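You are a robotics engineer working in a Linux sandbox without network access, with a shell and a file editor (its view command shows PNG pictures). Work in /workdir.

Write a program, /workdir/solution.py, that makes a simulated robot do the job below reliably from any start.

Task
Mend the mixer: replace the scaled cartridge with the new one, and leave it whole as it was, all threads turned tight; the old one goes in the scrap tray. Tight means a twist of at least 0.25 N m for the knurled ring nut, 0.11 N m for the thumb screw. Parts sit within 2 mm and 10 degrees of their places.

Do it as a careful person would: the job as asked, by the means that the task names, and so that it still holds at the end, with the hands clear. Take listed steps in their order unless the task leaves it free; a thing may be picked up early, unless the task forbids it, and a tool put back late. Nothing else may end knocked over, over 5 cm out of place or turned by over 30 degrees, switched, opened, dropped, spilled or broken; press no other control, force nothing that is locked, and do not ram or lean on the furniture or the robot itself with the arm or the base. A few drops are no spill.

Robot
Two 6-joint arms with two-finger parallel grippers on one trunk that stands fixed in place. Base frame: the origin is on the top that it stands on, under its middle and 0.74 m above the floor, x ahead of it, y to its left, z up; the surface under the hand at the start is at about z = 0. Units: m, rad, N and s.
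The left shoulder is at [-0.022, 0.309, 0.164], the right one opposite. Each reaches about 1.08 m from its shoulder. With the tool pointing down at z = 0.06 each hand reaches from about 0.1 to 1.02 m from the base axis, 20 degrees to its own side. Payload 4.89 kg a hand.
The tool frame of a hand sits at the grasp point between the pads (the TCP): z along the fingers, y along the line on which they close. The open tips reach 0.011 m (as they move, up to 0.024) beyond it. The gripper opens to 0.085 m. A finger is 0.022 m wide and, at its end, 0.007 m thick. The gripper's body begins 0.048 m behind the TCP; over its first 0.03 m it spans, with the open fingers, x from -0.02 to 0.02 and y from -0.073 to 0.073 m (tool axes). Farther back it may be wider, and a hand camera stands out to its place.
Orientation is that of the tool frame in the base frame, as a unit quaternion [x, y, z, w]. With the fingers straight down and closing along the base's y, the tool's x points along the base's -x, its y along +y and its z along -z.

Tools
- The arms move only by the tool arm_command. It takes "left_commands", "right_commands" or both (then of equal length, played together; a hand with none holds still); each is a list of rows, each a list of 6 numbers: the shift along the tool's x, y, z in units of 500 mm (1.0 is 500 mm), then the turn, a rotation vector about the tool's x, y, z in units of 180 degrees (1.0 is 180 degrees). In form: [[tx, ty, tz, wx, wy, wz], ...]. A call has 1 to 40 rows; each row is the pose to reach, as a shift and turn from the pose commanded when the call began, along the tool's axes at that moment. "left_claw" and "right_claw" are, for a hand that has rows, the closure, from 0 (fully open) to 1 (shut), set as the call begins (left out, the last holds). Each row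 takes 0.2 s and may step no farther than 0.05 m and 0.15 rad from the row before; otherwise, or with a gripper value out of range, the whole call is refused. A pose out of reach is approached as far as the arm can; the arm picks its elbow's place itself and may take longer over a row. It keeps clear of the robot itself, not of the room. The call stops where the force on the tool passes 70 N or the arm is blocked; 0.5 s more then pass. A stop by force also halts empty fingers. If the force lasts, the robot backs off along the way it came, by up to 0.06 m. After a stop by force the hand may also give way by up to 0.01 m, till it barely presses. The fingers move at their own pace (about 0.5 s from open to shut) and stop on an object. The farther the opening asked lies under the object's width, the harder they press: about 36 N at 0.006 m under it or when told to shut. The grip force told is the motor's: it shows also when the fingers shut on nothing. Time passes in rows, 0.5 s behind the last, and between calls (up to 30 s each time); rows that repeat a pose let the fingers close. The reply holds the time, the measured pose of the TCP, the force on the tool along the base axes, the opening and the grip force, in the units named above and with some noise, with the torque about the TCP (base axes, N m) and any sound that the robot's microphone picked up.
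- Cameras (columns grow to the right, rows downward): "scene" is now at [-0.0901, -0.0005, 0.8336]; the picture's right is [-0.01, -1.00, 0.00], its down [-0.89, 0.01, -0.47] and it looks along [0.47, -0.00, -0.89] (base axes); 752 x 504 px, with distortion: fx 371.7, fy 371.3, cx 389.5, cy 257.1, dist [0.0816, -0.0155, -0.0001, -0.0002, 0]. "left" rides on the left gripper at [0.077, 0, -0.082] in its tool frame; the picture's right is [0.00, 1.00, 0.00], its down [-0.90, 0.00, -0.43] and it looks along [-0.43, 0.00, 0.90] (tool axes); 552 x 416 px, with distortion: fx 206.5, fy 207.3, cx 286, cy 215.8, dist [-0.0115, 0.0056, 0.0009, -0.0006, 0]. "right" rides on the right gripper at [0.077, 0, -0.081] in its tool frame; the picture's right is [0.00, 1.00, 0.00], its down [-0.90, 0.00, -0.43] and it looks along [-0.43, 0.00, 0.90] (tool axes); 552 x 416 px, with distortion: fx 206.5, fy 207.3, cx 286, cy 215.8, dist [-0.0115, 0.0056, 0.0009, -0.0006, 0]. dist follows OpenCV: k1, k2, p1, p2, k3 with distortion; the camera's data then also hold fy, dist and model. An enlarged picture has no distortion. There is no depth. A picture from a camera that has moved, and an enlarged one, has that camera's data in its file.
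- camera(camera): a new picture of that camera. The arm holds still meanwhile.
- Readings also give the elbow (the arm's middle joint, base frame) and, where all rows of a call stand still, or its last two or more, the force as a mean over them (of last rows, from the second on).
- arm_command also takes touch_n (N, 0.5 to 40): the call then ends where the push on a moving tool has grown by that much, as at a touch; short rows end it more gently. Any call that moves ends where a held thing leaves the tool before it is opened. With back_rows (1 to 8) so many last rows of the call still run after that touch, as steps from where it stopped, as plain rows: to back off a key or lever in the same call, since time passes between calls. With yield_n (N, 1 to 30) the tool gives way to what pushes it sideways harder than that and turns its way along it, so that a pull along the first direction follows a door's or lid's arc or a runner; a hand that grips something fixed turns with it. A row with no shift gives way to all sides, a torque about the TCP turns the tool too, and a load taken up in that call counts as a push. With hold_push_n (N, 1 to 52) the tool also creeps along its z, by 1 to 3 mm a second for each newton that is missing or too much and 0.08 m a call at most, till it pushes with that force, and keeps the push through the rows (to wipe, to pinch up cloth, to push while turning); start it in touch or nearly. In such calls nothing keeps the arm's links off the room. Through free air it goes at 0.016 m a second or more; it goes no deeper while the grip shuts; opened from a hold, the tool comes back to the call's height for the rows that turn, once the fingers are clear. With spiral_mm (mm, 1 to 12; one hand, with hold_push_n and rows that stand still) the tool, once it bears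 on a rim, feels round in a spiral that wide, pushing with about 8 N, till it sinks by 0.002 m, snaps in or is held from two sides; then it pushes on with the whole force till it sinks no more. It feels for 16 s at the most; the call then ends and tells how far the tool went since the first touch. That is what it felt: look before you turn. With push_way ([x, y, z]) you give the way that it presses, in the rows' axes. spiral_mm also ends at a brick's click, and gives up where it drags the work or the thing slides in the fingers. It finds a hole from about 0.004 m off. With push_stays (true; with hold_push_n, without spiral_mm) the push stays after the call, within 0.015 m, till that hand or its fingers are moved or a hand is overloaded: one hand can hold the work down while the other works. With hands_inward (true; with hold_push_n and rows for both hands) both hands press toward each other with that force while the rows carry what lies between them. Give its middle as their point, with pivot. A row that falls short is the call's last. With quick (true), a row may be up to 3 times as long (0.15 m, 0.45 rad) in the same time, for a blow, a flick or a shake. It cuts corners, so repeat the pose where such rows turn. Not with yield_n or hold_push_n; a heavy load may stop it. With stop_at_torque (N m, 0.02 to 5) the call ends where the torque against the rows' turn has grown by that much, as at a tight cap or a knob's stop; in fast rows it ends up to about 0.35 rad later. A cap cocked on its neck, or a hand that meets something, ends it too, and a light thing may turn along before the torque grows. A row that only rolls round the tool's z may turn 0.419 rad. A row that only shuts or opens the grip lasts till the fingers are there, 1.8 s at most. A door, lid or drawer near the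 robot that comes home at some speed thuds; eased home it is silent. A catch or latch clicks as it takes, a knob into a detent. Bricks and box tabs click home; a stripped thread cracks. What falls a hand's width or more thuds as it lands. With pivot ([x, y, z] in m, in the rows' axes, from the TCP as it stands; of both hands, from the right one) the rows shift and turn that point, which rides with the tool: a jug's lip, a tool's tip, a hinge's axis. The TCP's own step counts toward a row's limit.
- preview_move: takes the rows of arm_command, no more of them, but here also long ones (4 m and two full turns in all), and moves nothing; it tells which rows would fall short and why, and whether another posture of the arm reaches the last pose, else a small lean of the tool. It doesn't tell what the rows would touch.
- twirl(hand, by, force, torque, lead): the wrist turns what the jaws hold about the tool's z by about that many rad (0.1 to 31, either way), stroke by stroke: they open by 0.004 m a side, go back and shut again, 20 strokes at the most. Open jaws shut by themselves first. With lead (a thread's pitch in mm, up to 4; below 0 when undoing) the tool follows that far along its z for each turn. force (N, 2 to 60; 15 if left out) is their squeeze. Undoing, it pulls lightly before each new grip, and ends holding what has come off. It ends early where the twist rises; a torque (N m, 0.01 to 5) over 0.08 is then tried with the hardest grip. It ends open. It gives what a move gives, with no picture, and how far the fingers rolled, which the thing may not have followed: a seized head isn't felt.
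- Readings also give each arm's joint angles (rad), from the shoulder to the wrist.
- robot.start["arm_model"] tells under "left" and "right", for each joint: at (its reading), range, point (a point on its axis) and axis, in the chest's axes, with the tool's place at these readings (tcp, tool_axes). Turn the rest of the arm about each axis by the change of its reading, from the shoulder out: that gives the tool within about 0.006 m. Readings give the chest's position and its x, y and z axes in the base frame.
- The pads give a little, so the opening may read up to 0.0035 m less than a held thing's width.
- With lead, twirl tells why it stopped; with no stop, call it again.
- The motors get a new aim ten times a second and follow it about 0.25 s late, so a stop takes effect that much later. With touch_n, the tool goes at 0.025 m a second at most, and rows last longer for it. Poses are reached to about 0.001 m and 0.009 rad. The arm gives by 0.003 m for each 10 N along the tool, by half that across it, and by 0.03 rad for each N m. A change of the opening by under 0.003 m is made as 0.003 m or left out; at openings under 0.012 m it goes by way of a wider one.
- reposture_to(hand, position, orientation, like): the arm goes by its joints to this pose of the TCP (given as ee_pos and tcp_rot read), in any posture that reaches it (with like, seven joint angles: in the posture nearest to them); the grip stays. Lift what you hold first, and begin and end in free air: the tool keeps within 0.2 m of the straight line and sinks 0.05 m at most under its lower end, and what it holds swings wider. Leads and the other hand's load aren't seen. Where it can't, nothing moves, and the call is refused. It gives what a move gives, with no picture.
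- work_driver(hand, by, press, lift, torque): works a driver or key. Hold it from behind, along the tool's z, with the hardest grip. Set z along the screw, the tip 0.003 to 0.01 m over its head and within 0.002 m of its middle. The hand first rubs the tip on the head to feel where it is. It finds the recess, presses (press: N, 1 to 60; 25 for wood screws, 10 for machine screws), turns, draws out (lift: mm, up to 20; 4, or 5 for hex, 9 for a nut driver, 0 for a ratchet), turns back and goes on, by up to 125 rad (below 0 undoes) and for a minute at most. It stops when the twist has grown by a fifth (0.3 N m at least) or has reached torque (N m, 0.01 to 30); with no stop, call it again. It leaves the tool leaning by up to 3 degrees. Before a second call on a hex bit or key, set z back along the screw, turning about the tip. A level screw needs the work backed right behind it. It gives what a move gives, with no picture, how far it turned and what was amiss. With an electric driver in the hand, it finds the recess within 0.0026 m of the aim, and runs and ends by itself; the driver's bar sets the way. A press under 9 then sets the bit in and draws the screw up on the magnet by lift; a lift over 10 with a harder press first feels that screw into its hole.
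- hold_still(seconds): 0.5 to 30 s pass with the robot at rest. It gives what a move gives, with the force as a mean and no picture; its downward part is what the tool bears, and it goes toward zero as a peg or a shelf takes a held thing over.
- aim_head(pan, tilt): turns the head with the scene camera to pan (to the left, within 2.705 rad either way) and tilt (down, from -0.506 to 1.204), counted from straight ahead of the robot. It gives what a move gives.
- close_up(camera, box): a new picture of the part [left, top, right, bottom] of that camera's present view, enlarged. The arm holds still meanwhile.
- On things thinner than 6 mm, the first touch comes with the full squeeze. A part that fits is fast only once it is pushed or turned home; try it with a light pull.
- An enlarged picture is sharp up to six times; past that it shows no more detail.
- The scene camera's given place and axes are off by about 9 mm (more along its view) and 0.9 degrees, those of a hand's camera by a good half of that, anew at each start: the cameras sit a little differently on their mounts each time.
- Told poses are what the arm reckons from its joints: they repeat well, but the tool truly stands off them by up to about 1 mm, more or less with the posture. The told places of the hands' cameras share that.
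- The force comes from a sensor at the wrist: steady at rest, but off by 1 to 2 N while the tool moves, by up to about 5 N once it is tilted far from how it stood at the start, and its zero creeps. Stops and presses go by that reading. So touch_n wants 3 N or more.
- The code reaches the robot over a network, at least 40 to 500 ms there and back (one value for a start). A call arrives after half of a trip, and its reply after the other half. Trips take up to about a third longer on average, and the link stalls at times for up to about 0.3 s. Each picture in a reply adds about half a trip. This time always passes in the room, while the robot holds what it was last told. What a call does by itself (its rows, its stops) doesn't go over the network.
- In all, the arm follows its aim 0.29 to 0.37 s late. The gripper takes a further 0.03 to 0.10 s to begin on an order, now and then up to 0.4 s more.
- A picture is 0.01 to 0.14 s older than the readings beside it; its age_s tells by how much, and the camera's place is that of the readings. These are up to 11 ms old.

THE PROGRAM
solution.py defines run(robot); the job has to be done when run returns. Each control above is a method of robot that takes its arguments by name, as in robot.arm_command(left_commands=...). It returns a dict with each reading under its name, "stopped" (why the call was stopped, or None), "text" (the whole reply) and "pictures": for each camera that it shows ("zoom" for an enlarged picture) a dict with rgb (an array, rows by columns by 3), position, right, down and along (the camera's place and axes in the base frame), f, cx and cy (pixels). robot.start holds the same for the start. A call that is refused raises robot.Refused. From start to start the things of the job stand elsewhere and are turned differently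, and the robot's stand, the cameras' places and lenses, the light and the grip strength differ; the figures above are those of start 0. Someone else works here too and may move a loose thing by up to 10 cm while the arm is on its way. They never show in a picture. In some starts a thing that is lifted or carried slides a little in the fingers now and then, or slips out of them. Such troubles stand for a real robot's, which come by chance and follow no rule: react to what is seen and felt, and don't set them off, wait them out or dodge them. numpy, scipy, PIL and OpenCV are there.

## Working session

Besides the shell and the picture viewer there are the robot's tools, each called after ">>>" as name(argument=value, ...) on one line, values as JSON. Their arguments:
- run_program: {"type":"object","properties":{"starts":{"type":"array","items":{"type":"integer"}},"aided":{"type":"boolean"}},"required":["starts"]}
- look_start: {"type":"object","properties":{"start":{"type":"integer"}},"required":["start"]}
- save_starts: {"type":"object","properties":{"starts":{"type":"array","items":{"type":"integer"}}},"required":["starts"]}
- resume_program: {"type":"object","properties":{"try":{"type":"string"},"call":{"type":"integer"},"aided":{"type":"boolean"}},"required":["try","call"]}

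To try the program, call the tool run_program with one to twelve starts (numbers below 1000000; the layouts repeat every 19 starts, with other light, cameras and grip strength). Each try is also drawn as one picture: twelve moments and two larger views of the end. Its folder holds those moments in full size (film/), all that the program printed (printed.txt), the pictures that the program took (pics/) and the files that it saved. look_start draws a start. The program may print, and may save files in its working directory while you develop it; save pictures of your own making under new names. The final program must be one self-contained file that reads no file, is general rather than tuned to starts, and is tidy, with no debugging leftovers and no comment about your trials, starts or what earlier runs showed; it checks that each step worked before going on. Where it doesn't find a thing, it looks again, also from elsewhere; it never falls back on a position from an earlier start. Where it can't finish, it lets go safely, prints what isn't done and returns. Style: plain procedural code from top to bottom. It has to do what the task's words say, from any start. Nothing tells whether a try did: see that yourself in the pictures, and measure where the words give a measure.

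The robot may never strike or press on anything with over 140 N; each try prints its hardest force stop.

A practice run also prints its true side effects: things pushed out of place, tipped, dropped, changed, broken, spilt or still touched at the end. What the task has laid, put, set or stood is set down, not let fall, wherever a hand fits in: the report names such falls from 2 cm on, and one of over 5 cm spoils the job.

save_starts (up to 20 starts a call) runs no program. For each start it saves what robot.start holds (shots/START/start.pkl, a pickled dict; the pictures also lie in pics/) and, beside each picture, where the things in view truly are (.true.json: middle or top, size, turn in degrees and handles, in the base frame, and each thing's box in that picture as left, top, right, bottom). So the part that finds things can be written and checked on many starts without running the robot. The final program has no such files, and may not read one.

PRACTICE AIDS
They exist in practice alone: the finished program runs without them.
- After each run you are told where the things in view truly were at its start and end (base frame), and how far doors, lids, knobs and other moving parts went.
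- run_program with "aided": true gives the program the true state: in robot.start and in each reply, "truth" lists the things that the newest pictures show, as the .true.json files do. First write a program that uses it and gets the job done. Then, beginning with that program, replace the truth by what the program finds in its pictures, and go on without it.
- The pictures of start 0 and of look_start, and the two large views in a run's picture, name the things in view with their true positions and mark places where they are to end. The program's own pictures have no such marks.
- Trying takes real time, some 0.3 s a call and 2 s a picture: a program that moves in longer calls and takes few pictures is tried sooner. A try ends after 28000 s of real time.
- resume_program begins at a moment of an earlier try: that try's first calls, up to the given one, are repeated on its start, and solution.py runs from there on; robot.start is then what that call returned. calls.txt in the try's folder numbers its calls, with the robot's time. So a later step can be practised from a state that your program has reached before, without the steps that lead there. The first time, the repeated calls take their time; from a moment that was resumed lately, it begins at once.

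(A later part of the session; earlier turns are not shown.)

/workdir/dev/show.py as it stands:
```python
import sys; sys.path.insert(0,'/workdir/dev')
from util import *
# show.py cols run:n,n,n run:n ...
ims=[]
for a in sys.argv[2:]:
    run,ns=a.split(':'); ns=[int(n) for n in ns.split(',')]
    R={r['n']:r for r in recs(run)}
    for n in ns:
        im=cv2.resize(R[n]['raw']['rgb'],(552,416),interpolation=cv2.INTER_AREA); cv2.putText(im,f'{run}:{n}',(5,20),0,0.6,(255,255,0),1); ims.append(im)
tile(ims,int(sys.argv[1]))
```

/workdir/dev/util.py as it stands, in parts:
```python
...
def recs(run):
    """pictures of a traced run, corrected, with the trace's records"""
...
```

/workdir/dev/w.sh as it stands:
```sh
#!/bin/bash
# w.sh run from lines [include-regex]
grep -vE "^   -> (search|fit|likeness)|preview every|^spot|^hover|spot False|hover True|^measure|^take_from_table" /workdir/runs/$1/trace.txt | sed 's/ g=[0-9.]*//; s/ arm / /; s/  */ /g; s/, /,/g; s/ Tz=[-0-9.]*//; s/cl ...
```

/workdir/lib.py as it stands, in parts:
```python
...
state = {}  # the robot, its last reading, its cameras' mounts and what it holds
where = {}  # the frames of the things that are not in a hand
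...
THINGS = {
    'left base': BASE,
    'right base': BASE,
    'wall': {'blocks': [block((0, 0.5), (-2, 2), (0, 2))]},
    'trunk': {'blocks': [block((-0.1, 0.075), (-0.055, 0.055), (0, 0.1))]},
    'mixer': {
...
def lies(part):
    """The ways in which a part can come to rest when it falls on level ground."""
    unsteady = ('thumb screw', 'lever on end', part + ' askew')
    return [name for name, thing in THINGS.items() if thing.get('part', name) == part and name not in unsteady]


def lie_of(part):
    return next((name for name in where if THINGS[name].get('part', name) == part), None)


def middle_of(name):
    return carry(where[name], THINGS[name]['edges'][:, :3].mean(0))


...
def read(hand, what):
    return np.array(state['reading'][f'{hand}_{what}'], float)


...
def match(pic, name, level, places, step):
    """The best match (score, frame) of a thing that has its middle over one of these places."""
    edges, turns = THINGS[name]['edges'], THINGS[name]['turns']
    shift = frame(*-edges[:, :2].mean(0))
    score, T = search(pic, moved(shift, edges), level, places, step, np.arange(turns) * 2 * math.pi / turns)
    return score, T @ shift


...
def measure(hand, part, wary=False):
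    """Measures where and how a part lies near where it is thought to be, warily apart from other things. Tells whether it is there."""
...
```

```bash
cd /workdir; diff -r src dev/src_052 | head -150
```

```text
diff -r src/a_vision.py dev/src_052/a_vision.py
179,180c179,180
< def scores_of(pic, outline, poses, places, step):
<     """How well an outline matches in each of these poses (rows), shifted to each of these places (columns)."""
---
> def sweep(pic, outline, poses, places, step, count=1, apart=0.02):
>     """The best matches (score, frame) of an outline in any of these poses, shifted to any of these places."""
191,196c191
<     return scores
< 
< 
< def sweep(pics, outline, poses, places, step, count=1, apart=0.02):
<     """The best matches (score, frame), over all these pictures, of an outline in any of these poses and at any of these places."""
<     scores, best = sum(scores_of(pic, outline, poses, places, step) for pic in pics) / len(pics), []
---
>     best = []
223,224c218,219
<     rough = sweep([pic], outline[::2], [frame(z=z, yaw=yaw) for yaw in yaws], places, step, 5, 3 * step)
<     fine = [sweep([pic], outline, [frame(z=z, yaw=yaw_of(T) + turn) for turn in turns], grid(T[:2, 3], step, step / 3), step / 3)[0] for _, T in rough]
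---
>     rough = sweep(pic, outline[::2], [frame(z=z, yaw=yaw) for yaw in yaws], places, step, 5, 3 * step)
>     fine = [sweep(pic, outline, [frame(z=z, yaw=yaw_of(T) + turn) for turn in turns], grid(T[:2, 3], step, step / 3), step / 3)[0] for _, T in rough]
283,286c278,280
< def settled(pics, outline, T, leeway, reach):
<     """The frame near T in which an outline lies best on the edges of these pictures."""
<     q = fit(lambda q: [(pic, moved(T @ frame(*q), outline)) for pic in pics], [0] * 6, leeway, (reach, 0.0015, 0.001, 0.0007, 0.0005))[0]
<     return T @ frame(*q)
---
> def settled(pic, outline, T, leeway, reach):
>     """The frame near T in which an outline lies best on the picture's edges."""
>     return T @ frame(*fit(lambda q: [(pic, moved(T @ frame(*q), outline))], [0] * 6, leeway, (reach, 0.0015, 0.001, 0.0007, 0.0005))[0])
diff -r src/b_things.py dev/src_052/b_things.py
39c39
<                             tongue(0.034, 0.147, 0.0188, 0.1, 0.01)]),
---
>                             tongue(0.034, 0.14, 0.022, 0.125, 0.01)]),
41c41
<                    block((0, 0.149), (-0.021, 0.021), (0.075, 0.1))]},
---
>                    block((0, 0.142), (-0.023, 0.023), (0.085, 0.13))]},
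130,131c130,131
<     """Notes the frame T of a part that leans on something, as a lie made to measure."""
<     pinch, width = ((0, 0, 0.015), 0.044) if part == 'lever' else next(entry[4::2] for entry in LIES if entry[0] == part)
---
>     """Notes the frame T of a round part that leans on something, as a lie made to measure."""
>     pinch, width = next(entry[4::2] for entry in LIES if entry[0] == part)
133,138c133,134
<     yaw, roll = math.atan2(-T[1, 2], -T[0, 2]), 0
<     if part == 'lever':
<         yaw = near(yaw_of(T), yaw, math.pi)
<         roll = 180 * (math.cos(yaw - yaw_of(T)) < 0)
<     add_lie(part, 'askew', roll - math.degrees(math.acos(T[2, 2])), roll, pinch, z - low, width, '' if part == 'lever' else None)
<     where[part + ' askew'] = frame(x, y, low, yaw)
---
>     add_lie(part, 'askew', -math.degrees(math.acos(T[2, 2])), 0, pinch, z - low, width, None)
>     where[part + ' askew'] = frame(x, y, low, math.atan2(-T[1, 2], -T[0, 2]))
211c207
<     return name in where and where[name][2, 3] > 0.07
---
>     return name in where and where[name][2, 3] > 0.1
diff -r src/d_finding.py dev/src_052/d_finding.py
140c140
<         T = sweep([pic], edges[::2], [frame(z=level - low, yaw=yaw) @ T for level in levels for yaw in yaws], grid(middle, 0.027, 0.003), 0.003)[0][1]
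---
>         T = sweep(pic, edges[::2], [frame(z=level - low, yaw=yaw) @ T for level in levels for yaw in yaws], grid(middle, 0.027, 0.003), 0.003)[0][1]
142c142
<             T = settled([pic], edges, T, [0.003, 0.003, 0.003, 0.001, 0.15, 0.15], reach)
---
>             T = settled(pic, edges, T, [0.003, 0.003, 0.003, 0.001, 0.15, 0.15], reach)
161c161
<         T = settled([pic], edges, T, leeway, 0.002)
---
>         T = settled(pic, edges, T, leeway, 0.002)
183c183
<     rise = sweep([pic], edges, poses, T[None, :2, 3], 0.0015)[0][1][2, 3] - T[2, 3]
---
>     rise = sweep(pic, edges, poses, T[None, :2, 3], 0.0015)[0][1][2, 3] - T[2, 3]
202c202
<     best = sweep([pic], edges[::2], poses, np.zeros((1, 2)), 0.002)[0][1]
---
>     best = sweep(pic, edges[::2], poses, np.zeros((1, 2)), 0.002)[0][1]
265c265
<     for along, levels, side in ((0, (0.155, 0.165, 0.175), 0), (0, (0.155, 0.165, 0.175), math.pi), (0.06, (0.1,), 0), (0.11, (0.1,), 0)):
---
>     for along, levels, side in ((0, (0.155, 0.165, 0.175), 0), (0, (0.155, 0.165, 0.175), math.pi), (0.06, (0.13,), 0), (0.11, (0.13,), 0)):
274,299d273
< 
< 
< def match_propped(pics):
<     """The best match (score, frame) of the lever with its blade on the spout, or with its hub on the mixer's top."""
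<     mixer, edges, fits = where['mixer'], SOLIDS['lever'], []
<     places = corners(np.array([(-0.02, -0.024, 0), (0.12, 0.024, 0)]))
<     places = np.stack(np.meshgrid(np.arange(-0.02, 0.1, 0.004), np.arange(-0.024, 0.025, 0.004)), -1).reshape(-1, 2) @ mixer[:2, :2].T
<     for pitch in np.radians(np.arange(0, 91, 10)):
<         on_spout = 0.1 - carry(frame(pitch=pitch), edges[:, :3])[:, 2].min()
<         heights = [on_spout, *[z for z in np.arange(0.172, 0.205, 0.006) if z > on_spout + 0.003]]
<         poses = [mixer @ frame(0, 0, z, yaw, pitch) for z in heights for yaw in np.radians(np.arange(-30, 31, 10))]
<         T = sweep(pics, THINGS['lever']['edges'], poses, places, 0.004)[0][1]
<         for reach in (0.004, 0.002):
<             T = settled(pics, THINGS['lever']['edges'], T, [0.003, 0.003, 0.003, 0.15, 0.15, 0.15], reach)
<         fits.append((np.mean([likeness(pic, THINGS['lever']['edges'], T) for pic in pics]), T))
<     return max(fits, key=lambda entry: entry[0])
< 
< 
< def seek_propped():
<     """Looks from three sides whether the lever has stayed propped on the mixer. Tells whether it was found."""
<     middle, *places = carry(where['mixer'], [(0.04, 0, 0.16), (0.05, -0.07, 0), (0.1, 0, 0), (0.05, 0.07, 0)])
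<     pics = [close_up('left', middle, 0.085) for place in places if hover('left', place, (0.29, 0.33))]
<     score, T = match_propped(pics) if pics else (0, None)
<     if score > 0.3:
<         note_askew('lever', T)
<     return score > 0.3
diff -r src/e_job.py dev/src_052/e_job.py
261c261
<         if not (likely and (look_at_mixer(part, 0.275) or part == 'lever' and seek_propped()) or seek(part) or look_at_mixer(part, 0.26) or seek_perched(part)):
---
>         if not (likely and look_at_mixer(part, 0.275) or seek(part) or look_at_mixer(part, 0.26) or seek_perched(part)):
356c356
<     if not state['held'] and on_mixer(lie_of(part)):
---
>     if not state['held'] and where[lie_of(part)][2, 3] > 0.1:
```

```bash
cd /workdir; dev/w.sh 053_start169 '#8[0-9] ' 75 . 200
```

```text
 #81 t=185.1 T4 n=11 p=[ 202.3 -151.8 36.5] y=86.5 F=[0.2,-0.3,0.6] w=0.0257 
 #82 t=186.5 n=2 c1.0 p=[ 202.2 -151.8 36.6] y=86.5 F=[-0.2,0.0,0.8] w=0.006 
 #83 t=187.6 n=2 p=[ 202.3 -151.4 61.2] y=86.5 F=[0.1,-0.8,-1.4] w=0.006 
 -> take_from_table True 
free_place left
 -> free_place <[460. 220. 0.] yaw 81.1 tilt 0.0> 
set_down left
 #86 t=194.0 n=23 p=[460.1 218.9 81.5] y=81.0 F=[-0.1,-0.2,-0.7] w=0.006 
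 #87 close_up left mixer lever:[471 225 67]y81t90
 -> measure_in_hand None <[-0.1 -0.1 34.7] yaw -0.2 tilt 1.4> world <[460.3 220. 46.8] yaw 81.2 tilt 0.3>
 #88 t=198.2 T4 n=18 p=[460.2 219. 35.7] y=81.1 F=[-0.1,-0.1,1.1] w=0.006 row 16: TOUCH 
 #89 t=199.5 n=2 c0.694 p=[460.2 219. 35.7] y=81.1 F=[0.0,-0.4,0.8] w=0.026 
 #90 t=201.1 n=4 p=[459.9 218.9 81.1] y=81.1 F=[0.3,-0.2,0.3] w=0.026 
 #92 t=204.4 n=12 c0.694 p=[459.3 214. 77.1] y=80.9 l=-29 F=[-0.1,-0.3,0.5] w=0.026 
 #93 close_up left mixer lever:[471 226 22]y81t90
 -> measure True lever on its right <[461.6 223.4 0. ] yaw 81.1 tilt 0.0>
 #95 t=210.2 T4 n=12 p=[460.4 216.5 33.1] y=80.9 l=-30 F=[-0.2,0.0,0.7] w=0.026 
 #96 t=211.6 n=2 c1.0 p=[460.4 216.5 33.1] y=80.9 l=-30 F=[0.1,-0.2,0.5] w=0.006 
 #97 t=212.8 n=2 p=[460.3 216.7 58.3] y=80.9 l=-30 F=[0.3,-0.3,-0.7] w=0.006 
 -> take_from_table True 
free_place left
 #98 preview left hand would fall short: row 29,30,31,32,33,34,35,(row 29: joint 3 at its end (1 is at the shoulder); short by 0.004 m and 0.052 rad; no clear posture reaches the last pose from here; 
 #99 preview left hand would fall short: row 31,32,33,34,35,36,37 ((row 31: joint 3 at its end (1 is at the shoulder); short by 0.01 m and 0.175 rad; no clear posture reaches the last pose from here; 
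 #101 preview left hand would fall short: row 30 (row 30: the would me(row 30: the arm would meet the robot's body; short by 0.032 m and 0.0 rad; no clear posture reaches the last pose from here; it d
 #104 preview left hand would fall short: row 30 (row 30: the would me(row 30: the arm would meet the robot's body; short by 0.037 m and 0.0 rad; no clear posture reaches the last pose from here; it d
 #105 preview left hand would fall short: row 27,28 (row 27: the woul(row 27: the arm would meet the robot's body; short by 0.008 m and 0.035 rad; no clear posture reaches the last pose from here; it 
 #106 preview left hand would fall short: row 25 (row 25: the would me(row 25: the arm would meet the robot's body; short by 0.075 m and 0.0 rad; no clear posture reaches the last pose from here; it d
 #107 preview left hand would fall short: row 25 (row 25: the would me(row 25: the arm would meet the robot's body; short by 0.054 m and 0.0 rad; no clear posture reaches the last pose from here; it d
 #108 preview left hand would fall short: row 24,25,26 (row 24: the (row 24: the arm would meet the robot's body; short by 0.008 m and 0.087 rad; no clear posture reaches the last pose from here; it d
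 #109 preview left hand would fall short: row 26 (row 26: the would me(row 26: the arm would meet the robot's body; short by 0.034 m and 0.0 rad; no clear posture reaches the last pose from here; it d
 #110 preview left hand would fall short: row 24,25,26 (row 24: the (row 24: the arm would meet the robot's body; short by 0.004 m and 0.052 rad; no clear posture reaches the last pose from here; it d
 #111 preview left hand would fall short: row 25,26 (row 25: the woul(row 25: the arm would meet the robot's body; short by 0.037 m and 0.209 rad; no clear posture reaches the last pose from here; it 
 #112 preview left hand would fall short: row 25,26 (row 25: the woul(row 25: the arm would meet the robot's body; short by 0.03 m and 0.175 rad; no clear posture reaches the last pose from here; it d
 #113 preview left hand would fall short: row 25,26 (row 25: the woul(row 25: the arm would meet the robot's body; short by 0.023 m and 0.157 rad; no clear posture reaches the last pose from here; it 
 -> free_place <[460. 240. 0.] yaw -6.5 tilt 0.0> 
set_down left
 #118 t=223.1 n=24 p=[460.9 251.7 127.3] y=83.6 l=60 F=[0.6,-1.1,-1.6] w=0.006 
 #119 close_up left mixer lever:[466 213 118]y45t90
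 -> measure_in_hand None <[10.2 -0. 32.2] yaw -0.1 tilt 29.8> world <[457.3 218.9 120.1] yaw 83.5 tilt 89.9>
 #120 t=227.8 T4 n=18 p=[462.1 251.1 76.6] y=83.6 l=60 F=[0.4,-0.6,-1.0] w=0.006 
 #121 t=229.1 n=2 c0.694 p=[462.1 251.1 76.6] y=83.6 l=60 F=[0.6,-0.9,0.4] w=0.026 
 #122 t=230.7 n=4 p=[461.1 251.1 121.7] y=83.8 l=60 F=[0.8,-0.8,-1.1] w=0.026 
 #124 t=237.3 n=28 c0.371 p=[453.4 240.8 151.9] y=-6.7 l=-30 F=[0.9,-0.1,0.3] w=0.0541 
 #126 t=238.6 T4 n=12 p=[454.2 240.7 151.5] y=-6.2 l=-30 F=[0.5,-0.2,1.2] w=0.0541 row 3: TOUCH 
 #127 t=240.2 n=4 p=[453.8 240.7 191.7] y=-6.1 l=-30 F=[0.8,0.4,-0.7] w=0.0541 
 SETBACK in take_from_table the fingers did not get the lever on end
 #128 t=241.6 n=2 c0.222 p=[453.8 240.7 191.6] y=-6.1 l=-30 F=[0.5,0.4,-0.6] w=0.066 
 #129 t=242.9 n=3 p=[453.9 240.6 221.5] y=-6.1 l=-30 F=[0.7,-0.2,-0.1] w=0.066 
seek lever
 #130 t=248.7 n=25 p=[-73.1 270.7 600.6] y=-90.2 F=[0.6,-0.7,-0.1] w=0.066 
 #131 t=250.0 n=2 c0.0 p=[-73.1 270.7 600.5] y=-90.2 F=[0.7,-0.5,0.2] w=0.0848 
 #132 camera scene mixer lever:[467 214 66]y-7t90
 -> spot True lever on its left <[-44.7 570.6 0. ] yaw 7.0 tilt 0.0>
 -> hover False 
align_camera right
 #133 t=258.0 Rn=19 Rc0.0 p=[296. -79.6 340.9] y=173.9 F=[-0.9,0.5,0.0] w=0.0852 
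 #134 camera right mixer lever:[467 214 66]y-7t90
 #135 t=260.4 Rn=6 p=[299.7 -79.4 274.7] y=173.3 F=[-0.5,0.3,-0.6] w=0.0852 
 #136 close_up right mixer lever:[467 214 66]y-7t90
 #137 t=264.5 Rn=16 p=[299.7 -79.4 274.5] y=82.0 F=[-0.6,-0.1,0.1] w=0.0852 
 #138 close_up right mixer lever:[467 214 66]y-7t90
 #139 t=268.8 Rn=16 p=[299.4 -79.4 275.5] y=-9.8 F=[-0.7,0.3,-0.4] w=0.0852 
 #140 close_up right mixer lever:[467 214 66]y-7t90
 #141 t=272.9 Rn=16 p=[299.5 -79.2 274.4] y=-101.4 F=[-0.4,0.2,0.0] w=0.0852 
 #142 close_up right mixer lever:[467 214 66]y-7t90
 -> align_camera <[294.8 -80.4 0. ] yaw 90.6 tilt 0.0> 
 #143 preview right hand would fall short: row 17,18,19,20,21,22,23,(row 17: the would meet the robot's body; short by 0.025 m and 0.017 rad; no clear posture reaches the last pose from here)
 #144 preview right hand would fall short: row 17,18,19,20,21,22,23,(row 17: the would meet the robot's body; short by 0.025 m and 0.017 rad; no clear posture reaches the last pose from here)
 -> hover False 
 -> spot True lever on its left <[528.8 291.5 0. ] yaw -104.0 tilt 0.0>
 #145 t=283.0 Rn=24 p=[ -56.4 -239.1 551.6] y=74.6 F=[-0.2,0.5,-0.9] w=0.0852 
 #146 t=284.8 Rn=5 p=[ -73.6 -269.7 600.5] y=90.2 F=[-0.4,0.2,0.1] w=0.0852 
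 #148 t=290.7 n=25 c0.0 p=[532.4 269.5 161. ] y=-123.9 F=[-0.3,-1.0,0.3] w=0.0848 
 #149 close_up left mixer lever:[467 214 66]y-7t90
 -> measure False 
```

```bash
cd /workdir; python3 dev/show.py 2 053_start169:87,93,119,149
```

```text
(no output)
```

View /workdir/m1.png

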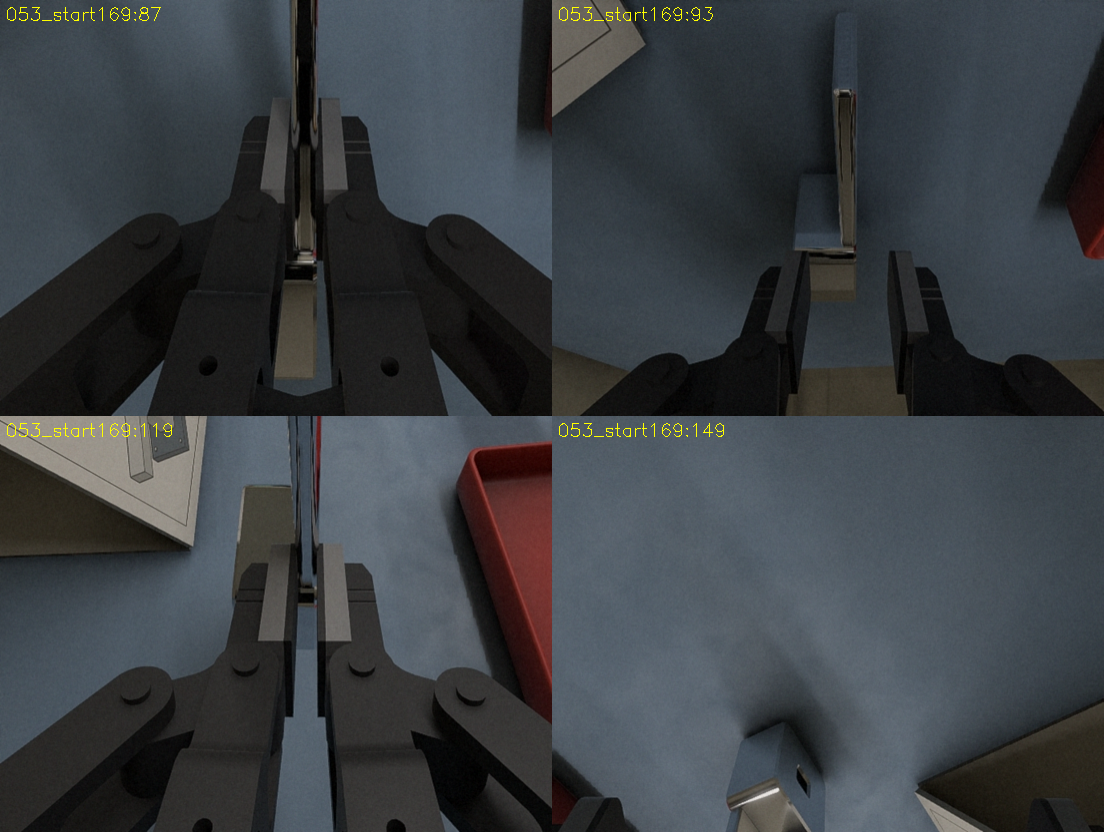

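```bash
cd /workdir; sed -i '/places = corners(np.array(\[(-0.02, -0.024, 0), (0.12, 0.024, 0)\]))/d' src/d_finding.py; dev/build.sh; ls runs | cut -c1-3 | uniq -c | tail -25; for r in runs/0[3-5]*; do [ -f $r/trace.txt ] && echo $r $(grep -c '^seek ' $r/trace.txt) $(grep -c 'close_up left [a-z].*\]y' $r/trace.txt); done | awk '$2>0' | tr '\n' ';'; cat dev/e55.py | head -60
```

```text
1644 lib.py
      6 028
      3 029
      6 030
      2 031
      2 032
      2 033
     12 034
     12 035
     12 036
      1 038
      1 039
      1 040
      1 041
      1 042
      1 043
      1 044
      1 045
      1 046
      1 047
      1 048
     12 049
     12 050
      6 051
     12 052
      6 053
runs/030_start101 3 8;runs/030_start102 3 29;runs/030_start103 1 4;runs/030_start105 5 38;runs/030_start106 8 25;runs/032_start107 3 44;runs/032_start109 1 9;runs/033_start109 4 37;runs/033_start110 4 49;runs/034_start113 1 26;runs/034_start115 1 21;runs/034_start120 1 21;runs/034_start121 1 20;runs/035_start123 3 28;runs/035_start124 2 24;runs/035_start125 2 21;runs/035_start126 5 36;runs/035_start127 2 6;runs/035_start128 4 20;runs/035_start129 4 10;runs/035_start130 3 15;runs/035_start132 4 36;runs/035_start133 7 38;runs/035_start134 2 30;runs/036_start139 2 0;runs/036_start140 5 0;runs/036_start142 1 0;runs/036_start145 1 0;runs/038_start127 4 12;runs/039_start127 5 18;runs/040_start129 1 22;runs/041_start125 4 30;runs/042_start140 4 20;runs/043_start130 13 24;runs/044_start133 1 8;runs/045_start130 2 16;runs/046_start140 7 45;runs/047_start140 1 0;runs/048_start140 1 0;runs/049_start147 43 61;runs/049_start148 6 45;runs/049_start149 3 31;runs/049_start150 3 25;runs/049_start151 4 22;runs/049_start152 2 26;runs/049_start153 5 33;runs/049_start154 2 24;runs/049_start155 6 52;runs/049_start156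 2 20;runs/049_start157 2 9;runs/049_start158 3 17;runs/050_start147 6 31;runs/050_start151 6 42;runs/050_start157 2 26;runs/050_start158 3 27;runs/050_start159 4 31;runs/050_start160 1 23;runs/050_start161 4 31;runs/050_start162 2 24;runs/050_start163 6 40;runs/050_start164 1 24;runs/050_start165 2 23;runs/050_start166 2 23;runs/051_start101 1 0;runs/051_start102 1 0;runs/051_start103 6 0;runs/051_start105 1 0;runs/053_start169 13 93;runs/053_start170 16 22;runs/053_start172 8 38;runs/053_start173 8 16;runs/053_start176 32 216;import sys,time; sys.path.insert(0,'/workdir/dev')
from util import *
import lib; from lib import *
from multiprocessing import Pool
import os
def new():
    THINGS['mixer']['edges']=np.vstack([oblong(0.07, 0.06, 0.01, 0.008, trim=0.004), *RIVETS, oblong(0.029, 0.029, 0.15, 0.008, trim=0.007), tongue(0.034, 0.147, 0.0188, 0.1, 0.01)])
    THINGS['mixer']['blocks']=THINGS['mixer']['blocks'][:3]+[block((0,0.149),(-0.021,0.021),(0.075,0.1))]
OLD=dict(THINGS['mixer'])
def one(d):
    R=recs(d.split('/')[-1])
    A=[r for r in R if r['caller'] and r['caller'][:2]==('align_camera','left')][1:5]
    t=next((r['true']['thumb screw']['centre'] for r in R[:6] if 'thumb screw' in r['true']),None)
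    if t is None or len(A)<4 or 'seen' not in R[0]: return ''
    out=d.split('/')[-1]
    for k in (0,1):
        THINGS['mixer'].update(OLD)
        if k: new()
        places=table_places(0.012); ahead = places[(places[:, 0] > 0.08) & (abs(places[:, 1]) < 0.5)]
        s,T=search(R[0]['pic'],mixer_shape(True)[0],0,ahead,0.012,np.arange(24)*math.pi/12)
        fix,M,share=reconcile([r['pic'] for r in A],frame(t[0]+.006,t[1]-.005,0,math.pi/2+.02),*mixer_shape(True))
        out+=f" | {s:.2f} {np.round((T[:2,3]-t[:2])*1000)} {math.degrees(yaw_of(T))-90:5.1f}; {share:.2f} {np.round((M[:2,3]-t[:2])*1000,1)} {math.degrees(yaw_of(M))-90:5.2f} dz{fix[2]*1000:5.1f}"
    return out
ds=[d for d in sorted(glob.glob('/workdir/runs/049*')+glob.glob('/workdir/runs/050*'))]
with Pool(os.cpu_count()) as p:
    for o in p.map(one,ds): print(o)
S=pickle.load(open('/workdir/dev/alignset.pkl','rb'))
for name,P,M in S[1::3]:
    def out(q): return moved(M,lines([(0.05,-0.02),(0.14,-0.02)],q[0],0.005,-1,False))
    def out2(q): return moved(M,lines([(0.14,0.02),(0.05,0.02)],q[0],0.005,-1,False))
    print(name,[fit(lambda q:[(p,np.vstack([out(q),out2(q)])) for p in P],[z],[0.01],(0.002,0.001,0.0007)) for z in (0.065,0.075,0.085)])
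```

```bash
cd /workdir; cat > dev/e56.py <<'EOF'
import sys,time,re; sys.path.insert(0,'/workdir/dev')
from util import *
import lib; from lib import *
from multiprocessing import Pool
TN={'lever':'mixer lever','shroud':'chrome shroud','old cartridge':'scaled cartridge','ring nut':'knurled ring nut'}
def wary_calls(d):
    L=open(d+'/trace.txt').read().split('\n'); out=[]
    for i,l in enumerate(L):
        if l.startswith('measure ') and 'hover True' in L[i-1]:
            m=re.match(r'\s+#(\d+)',L[i+1]); 
            if m: out.append(int(m.group(1)))
    return out
def one(d):
    run=d.split('/')[-1]
    try: R={r['n']:r for r in recs(run)}
    except Exception as e: return []
    out=[]
    for n in wary_calls(d)[:28]:
        r=R[n]; part=r['caller'][2]
        if 'seen' not in r or not any(x['truth'] for x in R.values()): continue
        where.clear(); where.update({k:v.copy() for k,v in r['where'].items() if k in THINGS}); state['lost']={}
        if not lie_of(part): continue
        lib.close_up=lambda *a: dict(r['pic'])
        sc=[]; _l=likeness
        def lk(*a):
            s=_l(*a); sc.append(s); return s
        lib.likeness=lk
        ok=measure('left',part,True); lib.likeness=_l
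        t=r['true'].get(TN.get(part,part)); name=lie_of(part)
        k=len(lies(part))
        dist=math.dist(middle_of(name)[:2],t['centre'][:2]) if t and ok else -1
        out.append((run,n,part,name,max(sc[:k]),max(sc[k:],default=0),dist,t and t.get('tilt'),where[name].copy() if ok else None))
    return out
ds=[d for d in sorted(glob.glob('/workdir/runs/049*')+glob.glob('/workdir/runs/050*')+glob.glob('/workdir/runs/053*')+glob.glob('/workdir/runs/04[0-6]*'))]
al=[]
with Pool(2) as p:
    for o in p.imap(one,ds):
        for e in o:
            al.append(e)
            if e[3]: print(e[0],e[1],e[3],f'{e[4]:.2f} {e[5]:.2f} d={e[6]*1000:.0f}',e[7],flush=True)
pickle.dump(al,open('/workdir/dev/wary.pkl','wb'))
EOF
time python3 dev/e56.py 2>&1 | cut -c1-100 | sort -k3,4 | awk '{print}' | pr -2 -t -w 160
```

```text
053_start170 344 lever 0.38 0.00 d=283 71					049_start148 74 lever upside down 0.64 0.00 d=11 180
053_start176 342 lever 0.39 0.00 d=82 0						049_start155 284 lever upside down 0.63 0.00 d=16 173
053_start170 241 lever 0.40 0.00 d=284 71					049_start155 69 lever upside down 0.67 0.00 d=15 174
053_start170 255 lever 0.41 0.00 d=284 71					050_start147 287 lever upside down 0.62 0.00 d=12 180
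053_start176 233 lever 0.41 0.00 d=30 0						050_start147 302 lever upside down 0.60 0.00 d=10 180
053_start170 219 lever 0.42 0.00 d=294 71					050_start147 317 lever upside down 0.59 0.00 d=10 180
053_start176 453 lever 0.42 0.00 d=176 0					050_start147 68 lever upside down 0.54 0.00 d=12 180
053_start170 316 lever 0.43 0.00 d=283 71					050_start163 299 lever upside down 0.71 0.00 d=10 180
053_start170 364 lever 0.46 0.00 d=330 71					050_start163 310 lever upside down 0.59 0.00 d=11 180
053_start172 367 lever 0.56 0.00 d=6 8						053_start172 118 lever upside down 0.70 0.00 d=11 180
050_start166 235 lever 0.63 0.00 d=3 0						053_start172 163 lever upside down 0.69 0.00 d=11 180
049_start147 566 lever 0.64 0.00 d=2 180					053_start172 199 lever upside down 0.70 0.00 d=11 174
053_start176 75 lever 0.65 0.00 d=2 0						053_start172 92 lever upside down 0.71 0.00 d=11 180
050_start151 312 lever 0.67 0.00 d=2 0						041_start125 80 new cartridge lying 0.62 0.00 d=3 90
053_start170 101 lever 0.70 0.00 d=2 0						041_start125 92 new cartridge lying 0.52 0.00 d=3 90
053_start170 76 lever 0.70 0.00 d=2 0						049_start147 190 new cartridge lying 0.59 0.00 d=3 90
053_start172 411 lever 0.70 0.00 d=2 0						049_start148 23 new cartridge 0.68 0.00 d=1 0
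053_start172 75 lever 0.72 0.00 d=3 0						049_start149 169 new cartridge 0.71 0.00 d=1 0
049_start152 244 lever 0.73 0.00 d=1 0						049_start150 158 new cartridge 0.75 0.00 d=1 0
049_start150 244 lever 0.77 0.00 d=3 0						049_start152 152 new cartridge 0.66 0.00 d=1 0
049_start153 301 lever 0.78 0.00 d=2 0						049_start153 141 new cartridge askew 0.30 0.73 d=1 18
053_start169 177 lever on its right 0.45 0.00 d=282 90				049_start153 160 new cartridge lying 0.50 0.00 d=2 90
053_start169 238 lever on its right 0.40 0.00 d=669 90				049_start153 190 new cartridge 0.73 0.00 d=1 0
053_start169 76 lever on its right 0.45 0.00 d=13 90				049_start154 175 new cartridge 0.74 0.00 d=1 0
053_start170 158 lever on its left 0.43 0.00 d=292 71				049_start155 174 new cartridge lying 0.58 0.00 d=2 90
053_start170 175 lever on its left 0.45 0.00 d=302 71				049_start156 167 new cartridge 0.75 0.00 d=1 0
053_start170 195 lever on its left 0.40 0.00 d=299 71				049_start158 187 new cartridge 0.72 0.00 d=1 0
053_start170 270 lever on its left 0.38 0.00 d=299 71				049_start158 23 new cartridge 0.75 0.00 d=2 0
053_start170 290 lever on its left 0.47 0.00 d=309 71				050_start147 147 new cartridge lying 0.59 0.00 d=2 90
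053_start172 355 lever on its left 0.45 0.00 d=52 9				050_start147 187 new cartridge lying 0.60 0.00 d=2 90
053_start173 110 lever on its right 0.40 0.00 d=12 90				050_start151 206 new cartridge 0.66 0.00 d=0 0
053_start173 124 lever on its right 0.50 0.00 d=11 90				050_start158 186 new cartridge 0.72 0.00 d=2 0
053_start173 146 lever on its right 0.41 0.00 d=11 90				050_start158 25 new cartridge 0.77 0.00 d=1 0
053_start173 168 lever on its right 0.51 0.00 d=11 90				050_start159 23 new cartridge 0.70 0.00 d=1 0
053_start173 193 lever on its right 0.41 0.00 d=39 90				050_start160 152 new cartridge 0.71 0.00 d=1 0
053_start173 222 lever on its right 0.46 0.00 d=11 90				050_start161 230 new cartridge 0.71 0.00 d=0 0
053_start173 244 lever on its right 0.39 0.00 d=11 90				050_start162 140 new cartridge 0.77 0.00 d=1 0
053_start173 73 lever on its right 0.47 0.00 d=18 90				050_start163 207 new cartridge 0.70 0.00 d=0 0
053_start176 305 lever on its left 0.44 0.00 d=77 0				046_start140 251 old cartridge askew 0.27 0.32 d=178 0
053_start176 441 lever on its left 0.43 0.00 d=120 0				049_start147 145 old cartridge askew 0.24 0.65 d=4 74
053_start176 456 lever on its right 0.43 0.00 d=121 0				049_start148 147 old cartridge 0.69 0.00 d=1 0
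049_start147 313 lever upside down 0.62 0.00 d=10 180				049_start154 136 old cartridge 0.66 0.00 d=3 0
049_start147 325 lever upside down 0.65 0.00 d=11 180				049_start157 147 old cartridge askew 0.46 0.71 d=3 90
049_start147 338 lever upside down 0.62 0.00 d=12 180				049_start157 173 old cartridge lying 0.55 0.00 d=3 90
049_start147 351 lever upside down 0.62 0.00 d=10 180				050_start151 164 old cartridge 0.68 0.00 d=1 0
049_start147 363 lever upside down 0.63 0.00 d=10 180				050_start157 146 old cartridge lying 0.50 0.00 d=3 90
049_start147 375 lever upside down 0.61 0.00 d=11 180				050_start163 167 old cartridge 0.74 0.00 d=1 0
049_start147 387 lever upside down 0.58 0.00 d=10 180				043_start130 205 ring nut upside down 0.51 0.00 d=1 180
049_start147 400 lever upside down 0.65 0.00 d=10 180				043_start130 217 ring nut upside down 0.72 0.00 d=1 180
049_start147 412 lever upside down 0.60 0.00 d=12 180				043_start130 230 ring nut upside down 0.79 0.00 d=1 180
049_start147 426 lever upside down 0.64 0.00 d=10 180				043_start130 243 ring nut upside down 0.79 0.00 d=1 180
049_start147 438 lever upside down 0.61 0.00 d=11 180				043_start130 256 ring nut upside down 0.80 0.00 d=1 180
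049_start147 451 lever upside down 0.63 0.00 d=10 180				043_start130 268 ring nut upside down 0.74 0.00 d=1 180
049_start147 463 lever upside down 0.61 0.00 d=10 180				043_start130 304 ring nut upside down 0.69 0.00 d=1 180
049_start147 477 lever upside down 0.61 0.00 d=12 180				043_start130 340 ring nut upside down 0.70 0.00 d=0 180
049_start147 489 lever upside down 0.64 0.00 d=11 180				043_start130 378 ring nut upside down 0.79 0.00 d=1 180
049_start147 502 lever upside down 0.62 0.00 d=10 180				043_start130 414 ring nut upside down 0.69 0.00 d=1 180
049_start147 515 lever upside down 0.63 0.00 d=10 180				045_start130 12 ring nut 0.86 0.00 d=1 0
049_start147 527 lever upside down 0.66 0.00 d=10 180				046_start140 173 ring nut askew 0.22 0.59 d=221 0
049_start147 539 lever upside down 0.60 0.00 d=12 180				049_start147 230 ring nut 0.86 0.00 d=1 0
049_start147 553 lever upside down 0.60 0.00 d=10 180				049_start148 198 ring nut 0.78 0.00 d=0 0
049_start147 578 lever upside down 0.63 0.00 d=10 180				049_start149 133 ring nut upside down 0.92 0.00 d=0 180
049_start147 591 lever upside down 0.61 0.00 d=12 180				049_start149 206 ring nut upside down 0.91 0.00 d=1 180
049_start147 603 lever upside down 0.62 0.00 d=12 180				049_start150 119 ring nut 0.80 0.00 d=1 0
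049_start147 67 lever upside down 0.59 0.00 d=10 180				049_start153 229 ring nut 0.83 0.00 d=1 0
049_start148 277 lever upside down 0.72 0.00 d=11 180				049_start156 199 ring nut 0.80 0.00 d=1 0
050_start151 239 ring nut 0.85 0.00 d=0 0					050_start159 316 shroud 0.68 0.00 d=1 0
050_start159 190 ring nut upside down 0.94 0.00 d=1 180				050_start166 90 shroud 0.68 0.00 d=1 0
050_start159 220 ring nut upside down 0.93 0.00 d=-1000 None			050_start164 224 shroud 0.71 0.00 d=0 0
050_start161 190 ring nut 0.83 0.00 d=1 0					041_start125 8 shroud askew 0.32 0.31 d=3 114
050_start162 176 ring nut 0.79 0.00 d=1 0					042_start140 496 shroud askew 0.29 0.34 d=163 180
050_start163 134 ring nut 0.84 0.00 d=1 0					041_start125 188 shroud upside down 0.64 0.00 d=1 180
050_start165 123 ring nut 0.80 0.00 d=1 0					042_start140 21 shroud upside down 0.59 0.00 d=0 180
046_start140 52 shroud 0.55 0.00 d=2 0						042_start140 239 shroud upside down 0.41 0.43 d=0 180
049_start155 87 shroud 0.58 0.00 d=1 0						042_start140 342 shroud upside down 0.62 0.00 d=1 180
049_start158 96 shroud 0.63 0.00 d=1 0						049_start155 339 thumb screw upside down 0.69 0.00 d=0 180
045_start130 114 shroud 0.66 0.00 d=1 0						049_start155 382 thumb screw upside down 0.69 0.00 d=1 180
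050_start157 236 shroud 0.66 0.00 d=1 0						050_start151 340 thumb screw upside down 0.67 0.00 d=3 180
050_start158 104 shroud 0.66 0.00 d=1 0						050_start151 449 thumb screw upside down 0.67 0.00 d=1 180
050_start165 225 shroud 0.66 0.00 d=1 0						050_start163 411 thumb screw upside down 0.74 0.00 d=1 180
050_start161 300 shroud 0.67 0.00 d=0 0
real	8m44.506s
user	15m20.393s
sys	0m45.395s
```

```bash
cd /workdir; cat runs/053_start173/printed.txt | cut -c1-200 | head -20; dev/w.sh 053_start173 '#73 ' 50 . 170;  python3 dev/show.py 3 053_start173:73,110,124,168,222 053_start169:76
```

```text
DROP <[  2.9   3.2 242.5] yaw 2.6 tilt 0.0>
While trying to drop: the lever slipped out of the fingers.
While trying to fit the lever: row 1 steps farther than a row can; nothing moved.
While trying to fit the lever: row 1 steps farther than a row can; nothing moved.
While trying to fit the lever: row 1 steps farther than a row can; nothing moved.
While trying to fit the lever: row 1 steps farther than a row can; nothing moved.
While trying to fit the lever: row 1 steps farther than a row can; nothing moved.
While trying to fit the lever: row 1 steps farther than a row can; nothing moved.
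Not done: fit the lever; drop; fit the lever; drop; fit the lever; drop; fit the lever.
calls 250 time 710.9
 #73 close_up left mixer lever:[ 72 -125 22]y137t90
 -> measure True lever on its right <[ 68.8 -135. -1.9] yaw 136.9 tilt 0.7>
 -> seek True 
 -> take_from_table False 
align_camera right
 #74 t=199.6 n=26 p=[-73.9 267.8 601.7] y=-89.7 F=[0.4,0.1,1.5] w=0.0851 
 #75 t=204.7 Rn=20 Rc0.0 p=[145.6 -30.3 340.1] y=-164.7 F=[-0.1,-0.7,0.8] w=0.0851 
 #76 camera right 
 #77 t=207.8 Rn=6 p=[144.4 -27.2 275.8] y=-164.3 F=[-0.1,-0.9,0.2] w=0.0851 
 #78 close_up right 
 #79 t=212.5 Rn=16 p=[145.3 -28.4 274.5] y=104.3 F=[-0.1,-1.1,0.6] w=0.0851 
 #80 close_up right 
 #81 t=217.3 Rn=16 p=[144.6 -28.1 275.1] y=12.4 F=[-0.6,-0.5,-0.4] w=0.0851 
 #82 close_up right 
 #83 t=222.0 Rn=16 p=[144.9 -28.1 274.9] y=-79.4 F=[-0.6,-0.5,-0.3] w=0.0851 
 #84 close_up right 
 -> align_camera <[145.3 -29.7 0. ] yaw 89.8 tilt 0.0> 
 -> take_from_table False 
shove lever
 #85 t=230.9 Rn=23 p=[ -74.6 -271.6 598.1] y=89.9 F=[0.2,-1.4,-0.8] w=0.0851 
 #86 t=232.5 Rn=3 p=[ -75. -269.3 600.2] y=89.8 F=[-0.3,-1.3,-0.5] w=0.0851 
 #87 preview left hand would fall short: row 16,17,18,19,20,21,22,(row 16: the would meet the robot's body; short by 0.012 m and 0.035 rad; no clear posture reaches the l
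 #89 t=239.5 Rn=18 Rc1.0 p=[ -14.6 -104.6 107.3] y=82.6 F=[-0.2,-0.6,0.5] w=0.0 
 #90 t=241.1 Rn=3 p=[ -12.1 -103.1 107.6] y=82.6 F=[-0.3,-0.7,0.0] w=0.0 
 #91 t=245.7 T5 Rn=18 p=[ -11.8 -101.8 39. ] y=82.6 F=[0.2,-0.6,0.4] w=0.0 
 #92 t=250.1 T12 Rn=20 p=[ 46.8 -110.8 37.8] y=82.6 F=[-1.4,-1.6,0.7] w=0.0 row 18 (right hand): TOUCH 
 #93 t=253.1 Rn=10 p=[ -12.7 -101.9 107.7] y=82.1 F=[0.6,-0.2,-0.7] w=0.0 
 -> shove True 
seek lever
 #94 t=257.8 Rn=18 p=[ -74.6 -270.3 599.3] y=89.7 F=[0.0,0.2,-0.4] w=0.0 
 #95 t=259.8 Rn=2 Rc0.0 p=[ -74.6 -270.2 599.2] y=90.0 F=[-0.2,0.0,-0.2] w=0.0851 
 #96 camera scene mixer lever:[ 84 -123 22]y119t90
 -> spot True lever on its right <[ -69.2 -555.1 0. ] yaw 10.0 tilt 0.0>
 #97 preview left hand would fall short: row 17,18,19,20,21,22,23 ((row 17: joint 3 at its end (1 is at the shoulder); short by 0.034 m and 0.0 rad; no clear posture reac
 #98 preview left hand would fall short: row 17,18,19,20,21,22,23 ((row 17: joint 3 at its end (1 is at the shoulder); short by 0.053 m and 0.0 rad; no clear posture reac
 #99 preview left hand would fall short: row 17,18,19,20,21,22 (row (row 17: joint 3 at its end (1 is at the shoulder); short by 0.012 m and 0.0 rad; no clear posture rea
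 #100 preview left hand would fall short: row 17,18,19,20,21,22 (row (row 17: joint 3 at its end (1 is at the shoulder); short by 0.023 m and 0.0 rad; no clear posture re
 -> hover False 
 -> hover False 
 -> spot True lever on its right <[ 79.4 -133.4 0. ] yaw 120.0 tilt 0.0>
 #102 t=274.5 n=26 c0.0 p=[ 75.6 -109.5 159.5] y=49.2 F=[-0.1,-0.1,1.4] w=0.0851 
 #103 close_up left mixer lever:[ 84 -123 22]y119t90
 -> measure False 
 -> spot True lever on its right <[ -51.2 -551.1 0. ] yaw 10.0 tilt 0.0>
 #104 preview left hand would fall short: row 11,12,13,14,15,16,17 ((row 11: the would meet the robot's body; short by 0.008 m and 0.0 rad; no clear posture reaches the l
 -> hover False 
 -> hover False 
 #106 t=284.9 n=10 c0.0 p=[ 148.4 -145.7 300.2] y=91.8 F=[0.0,0.3,0.0] w=0.0851 
 #107 camera left mixer lever:[ 84 -123 22]y119t90
 -> spot True lever on its right <[ 86.1 -149.6 0. ] yaw 117.0 tilt 0.0>
```

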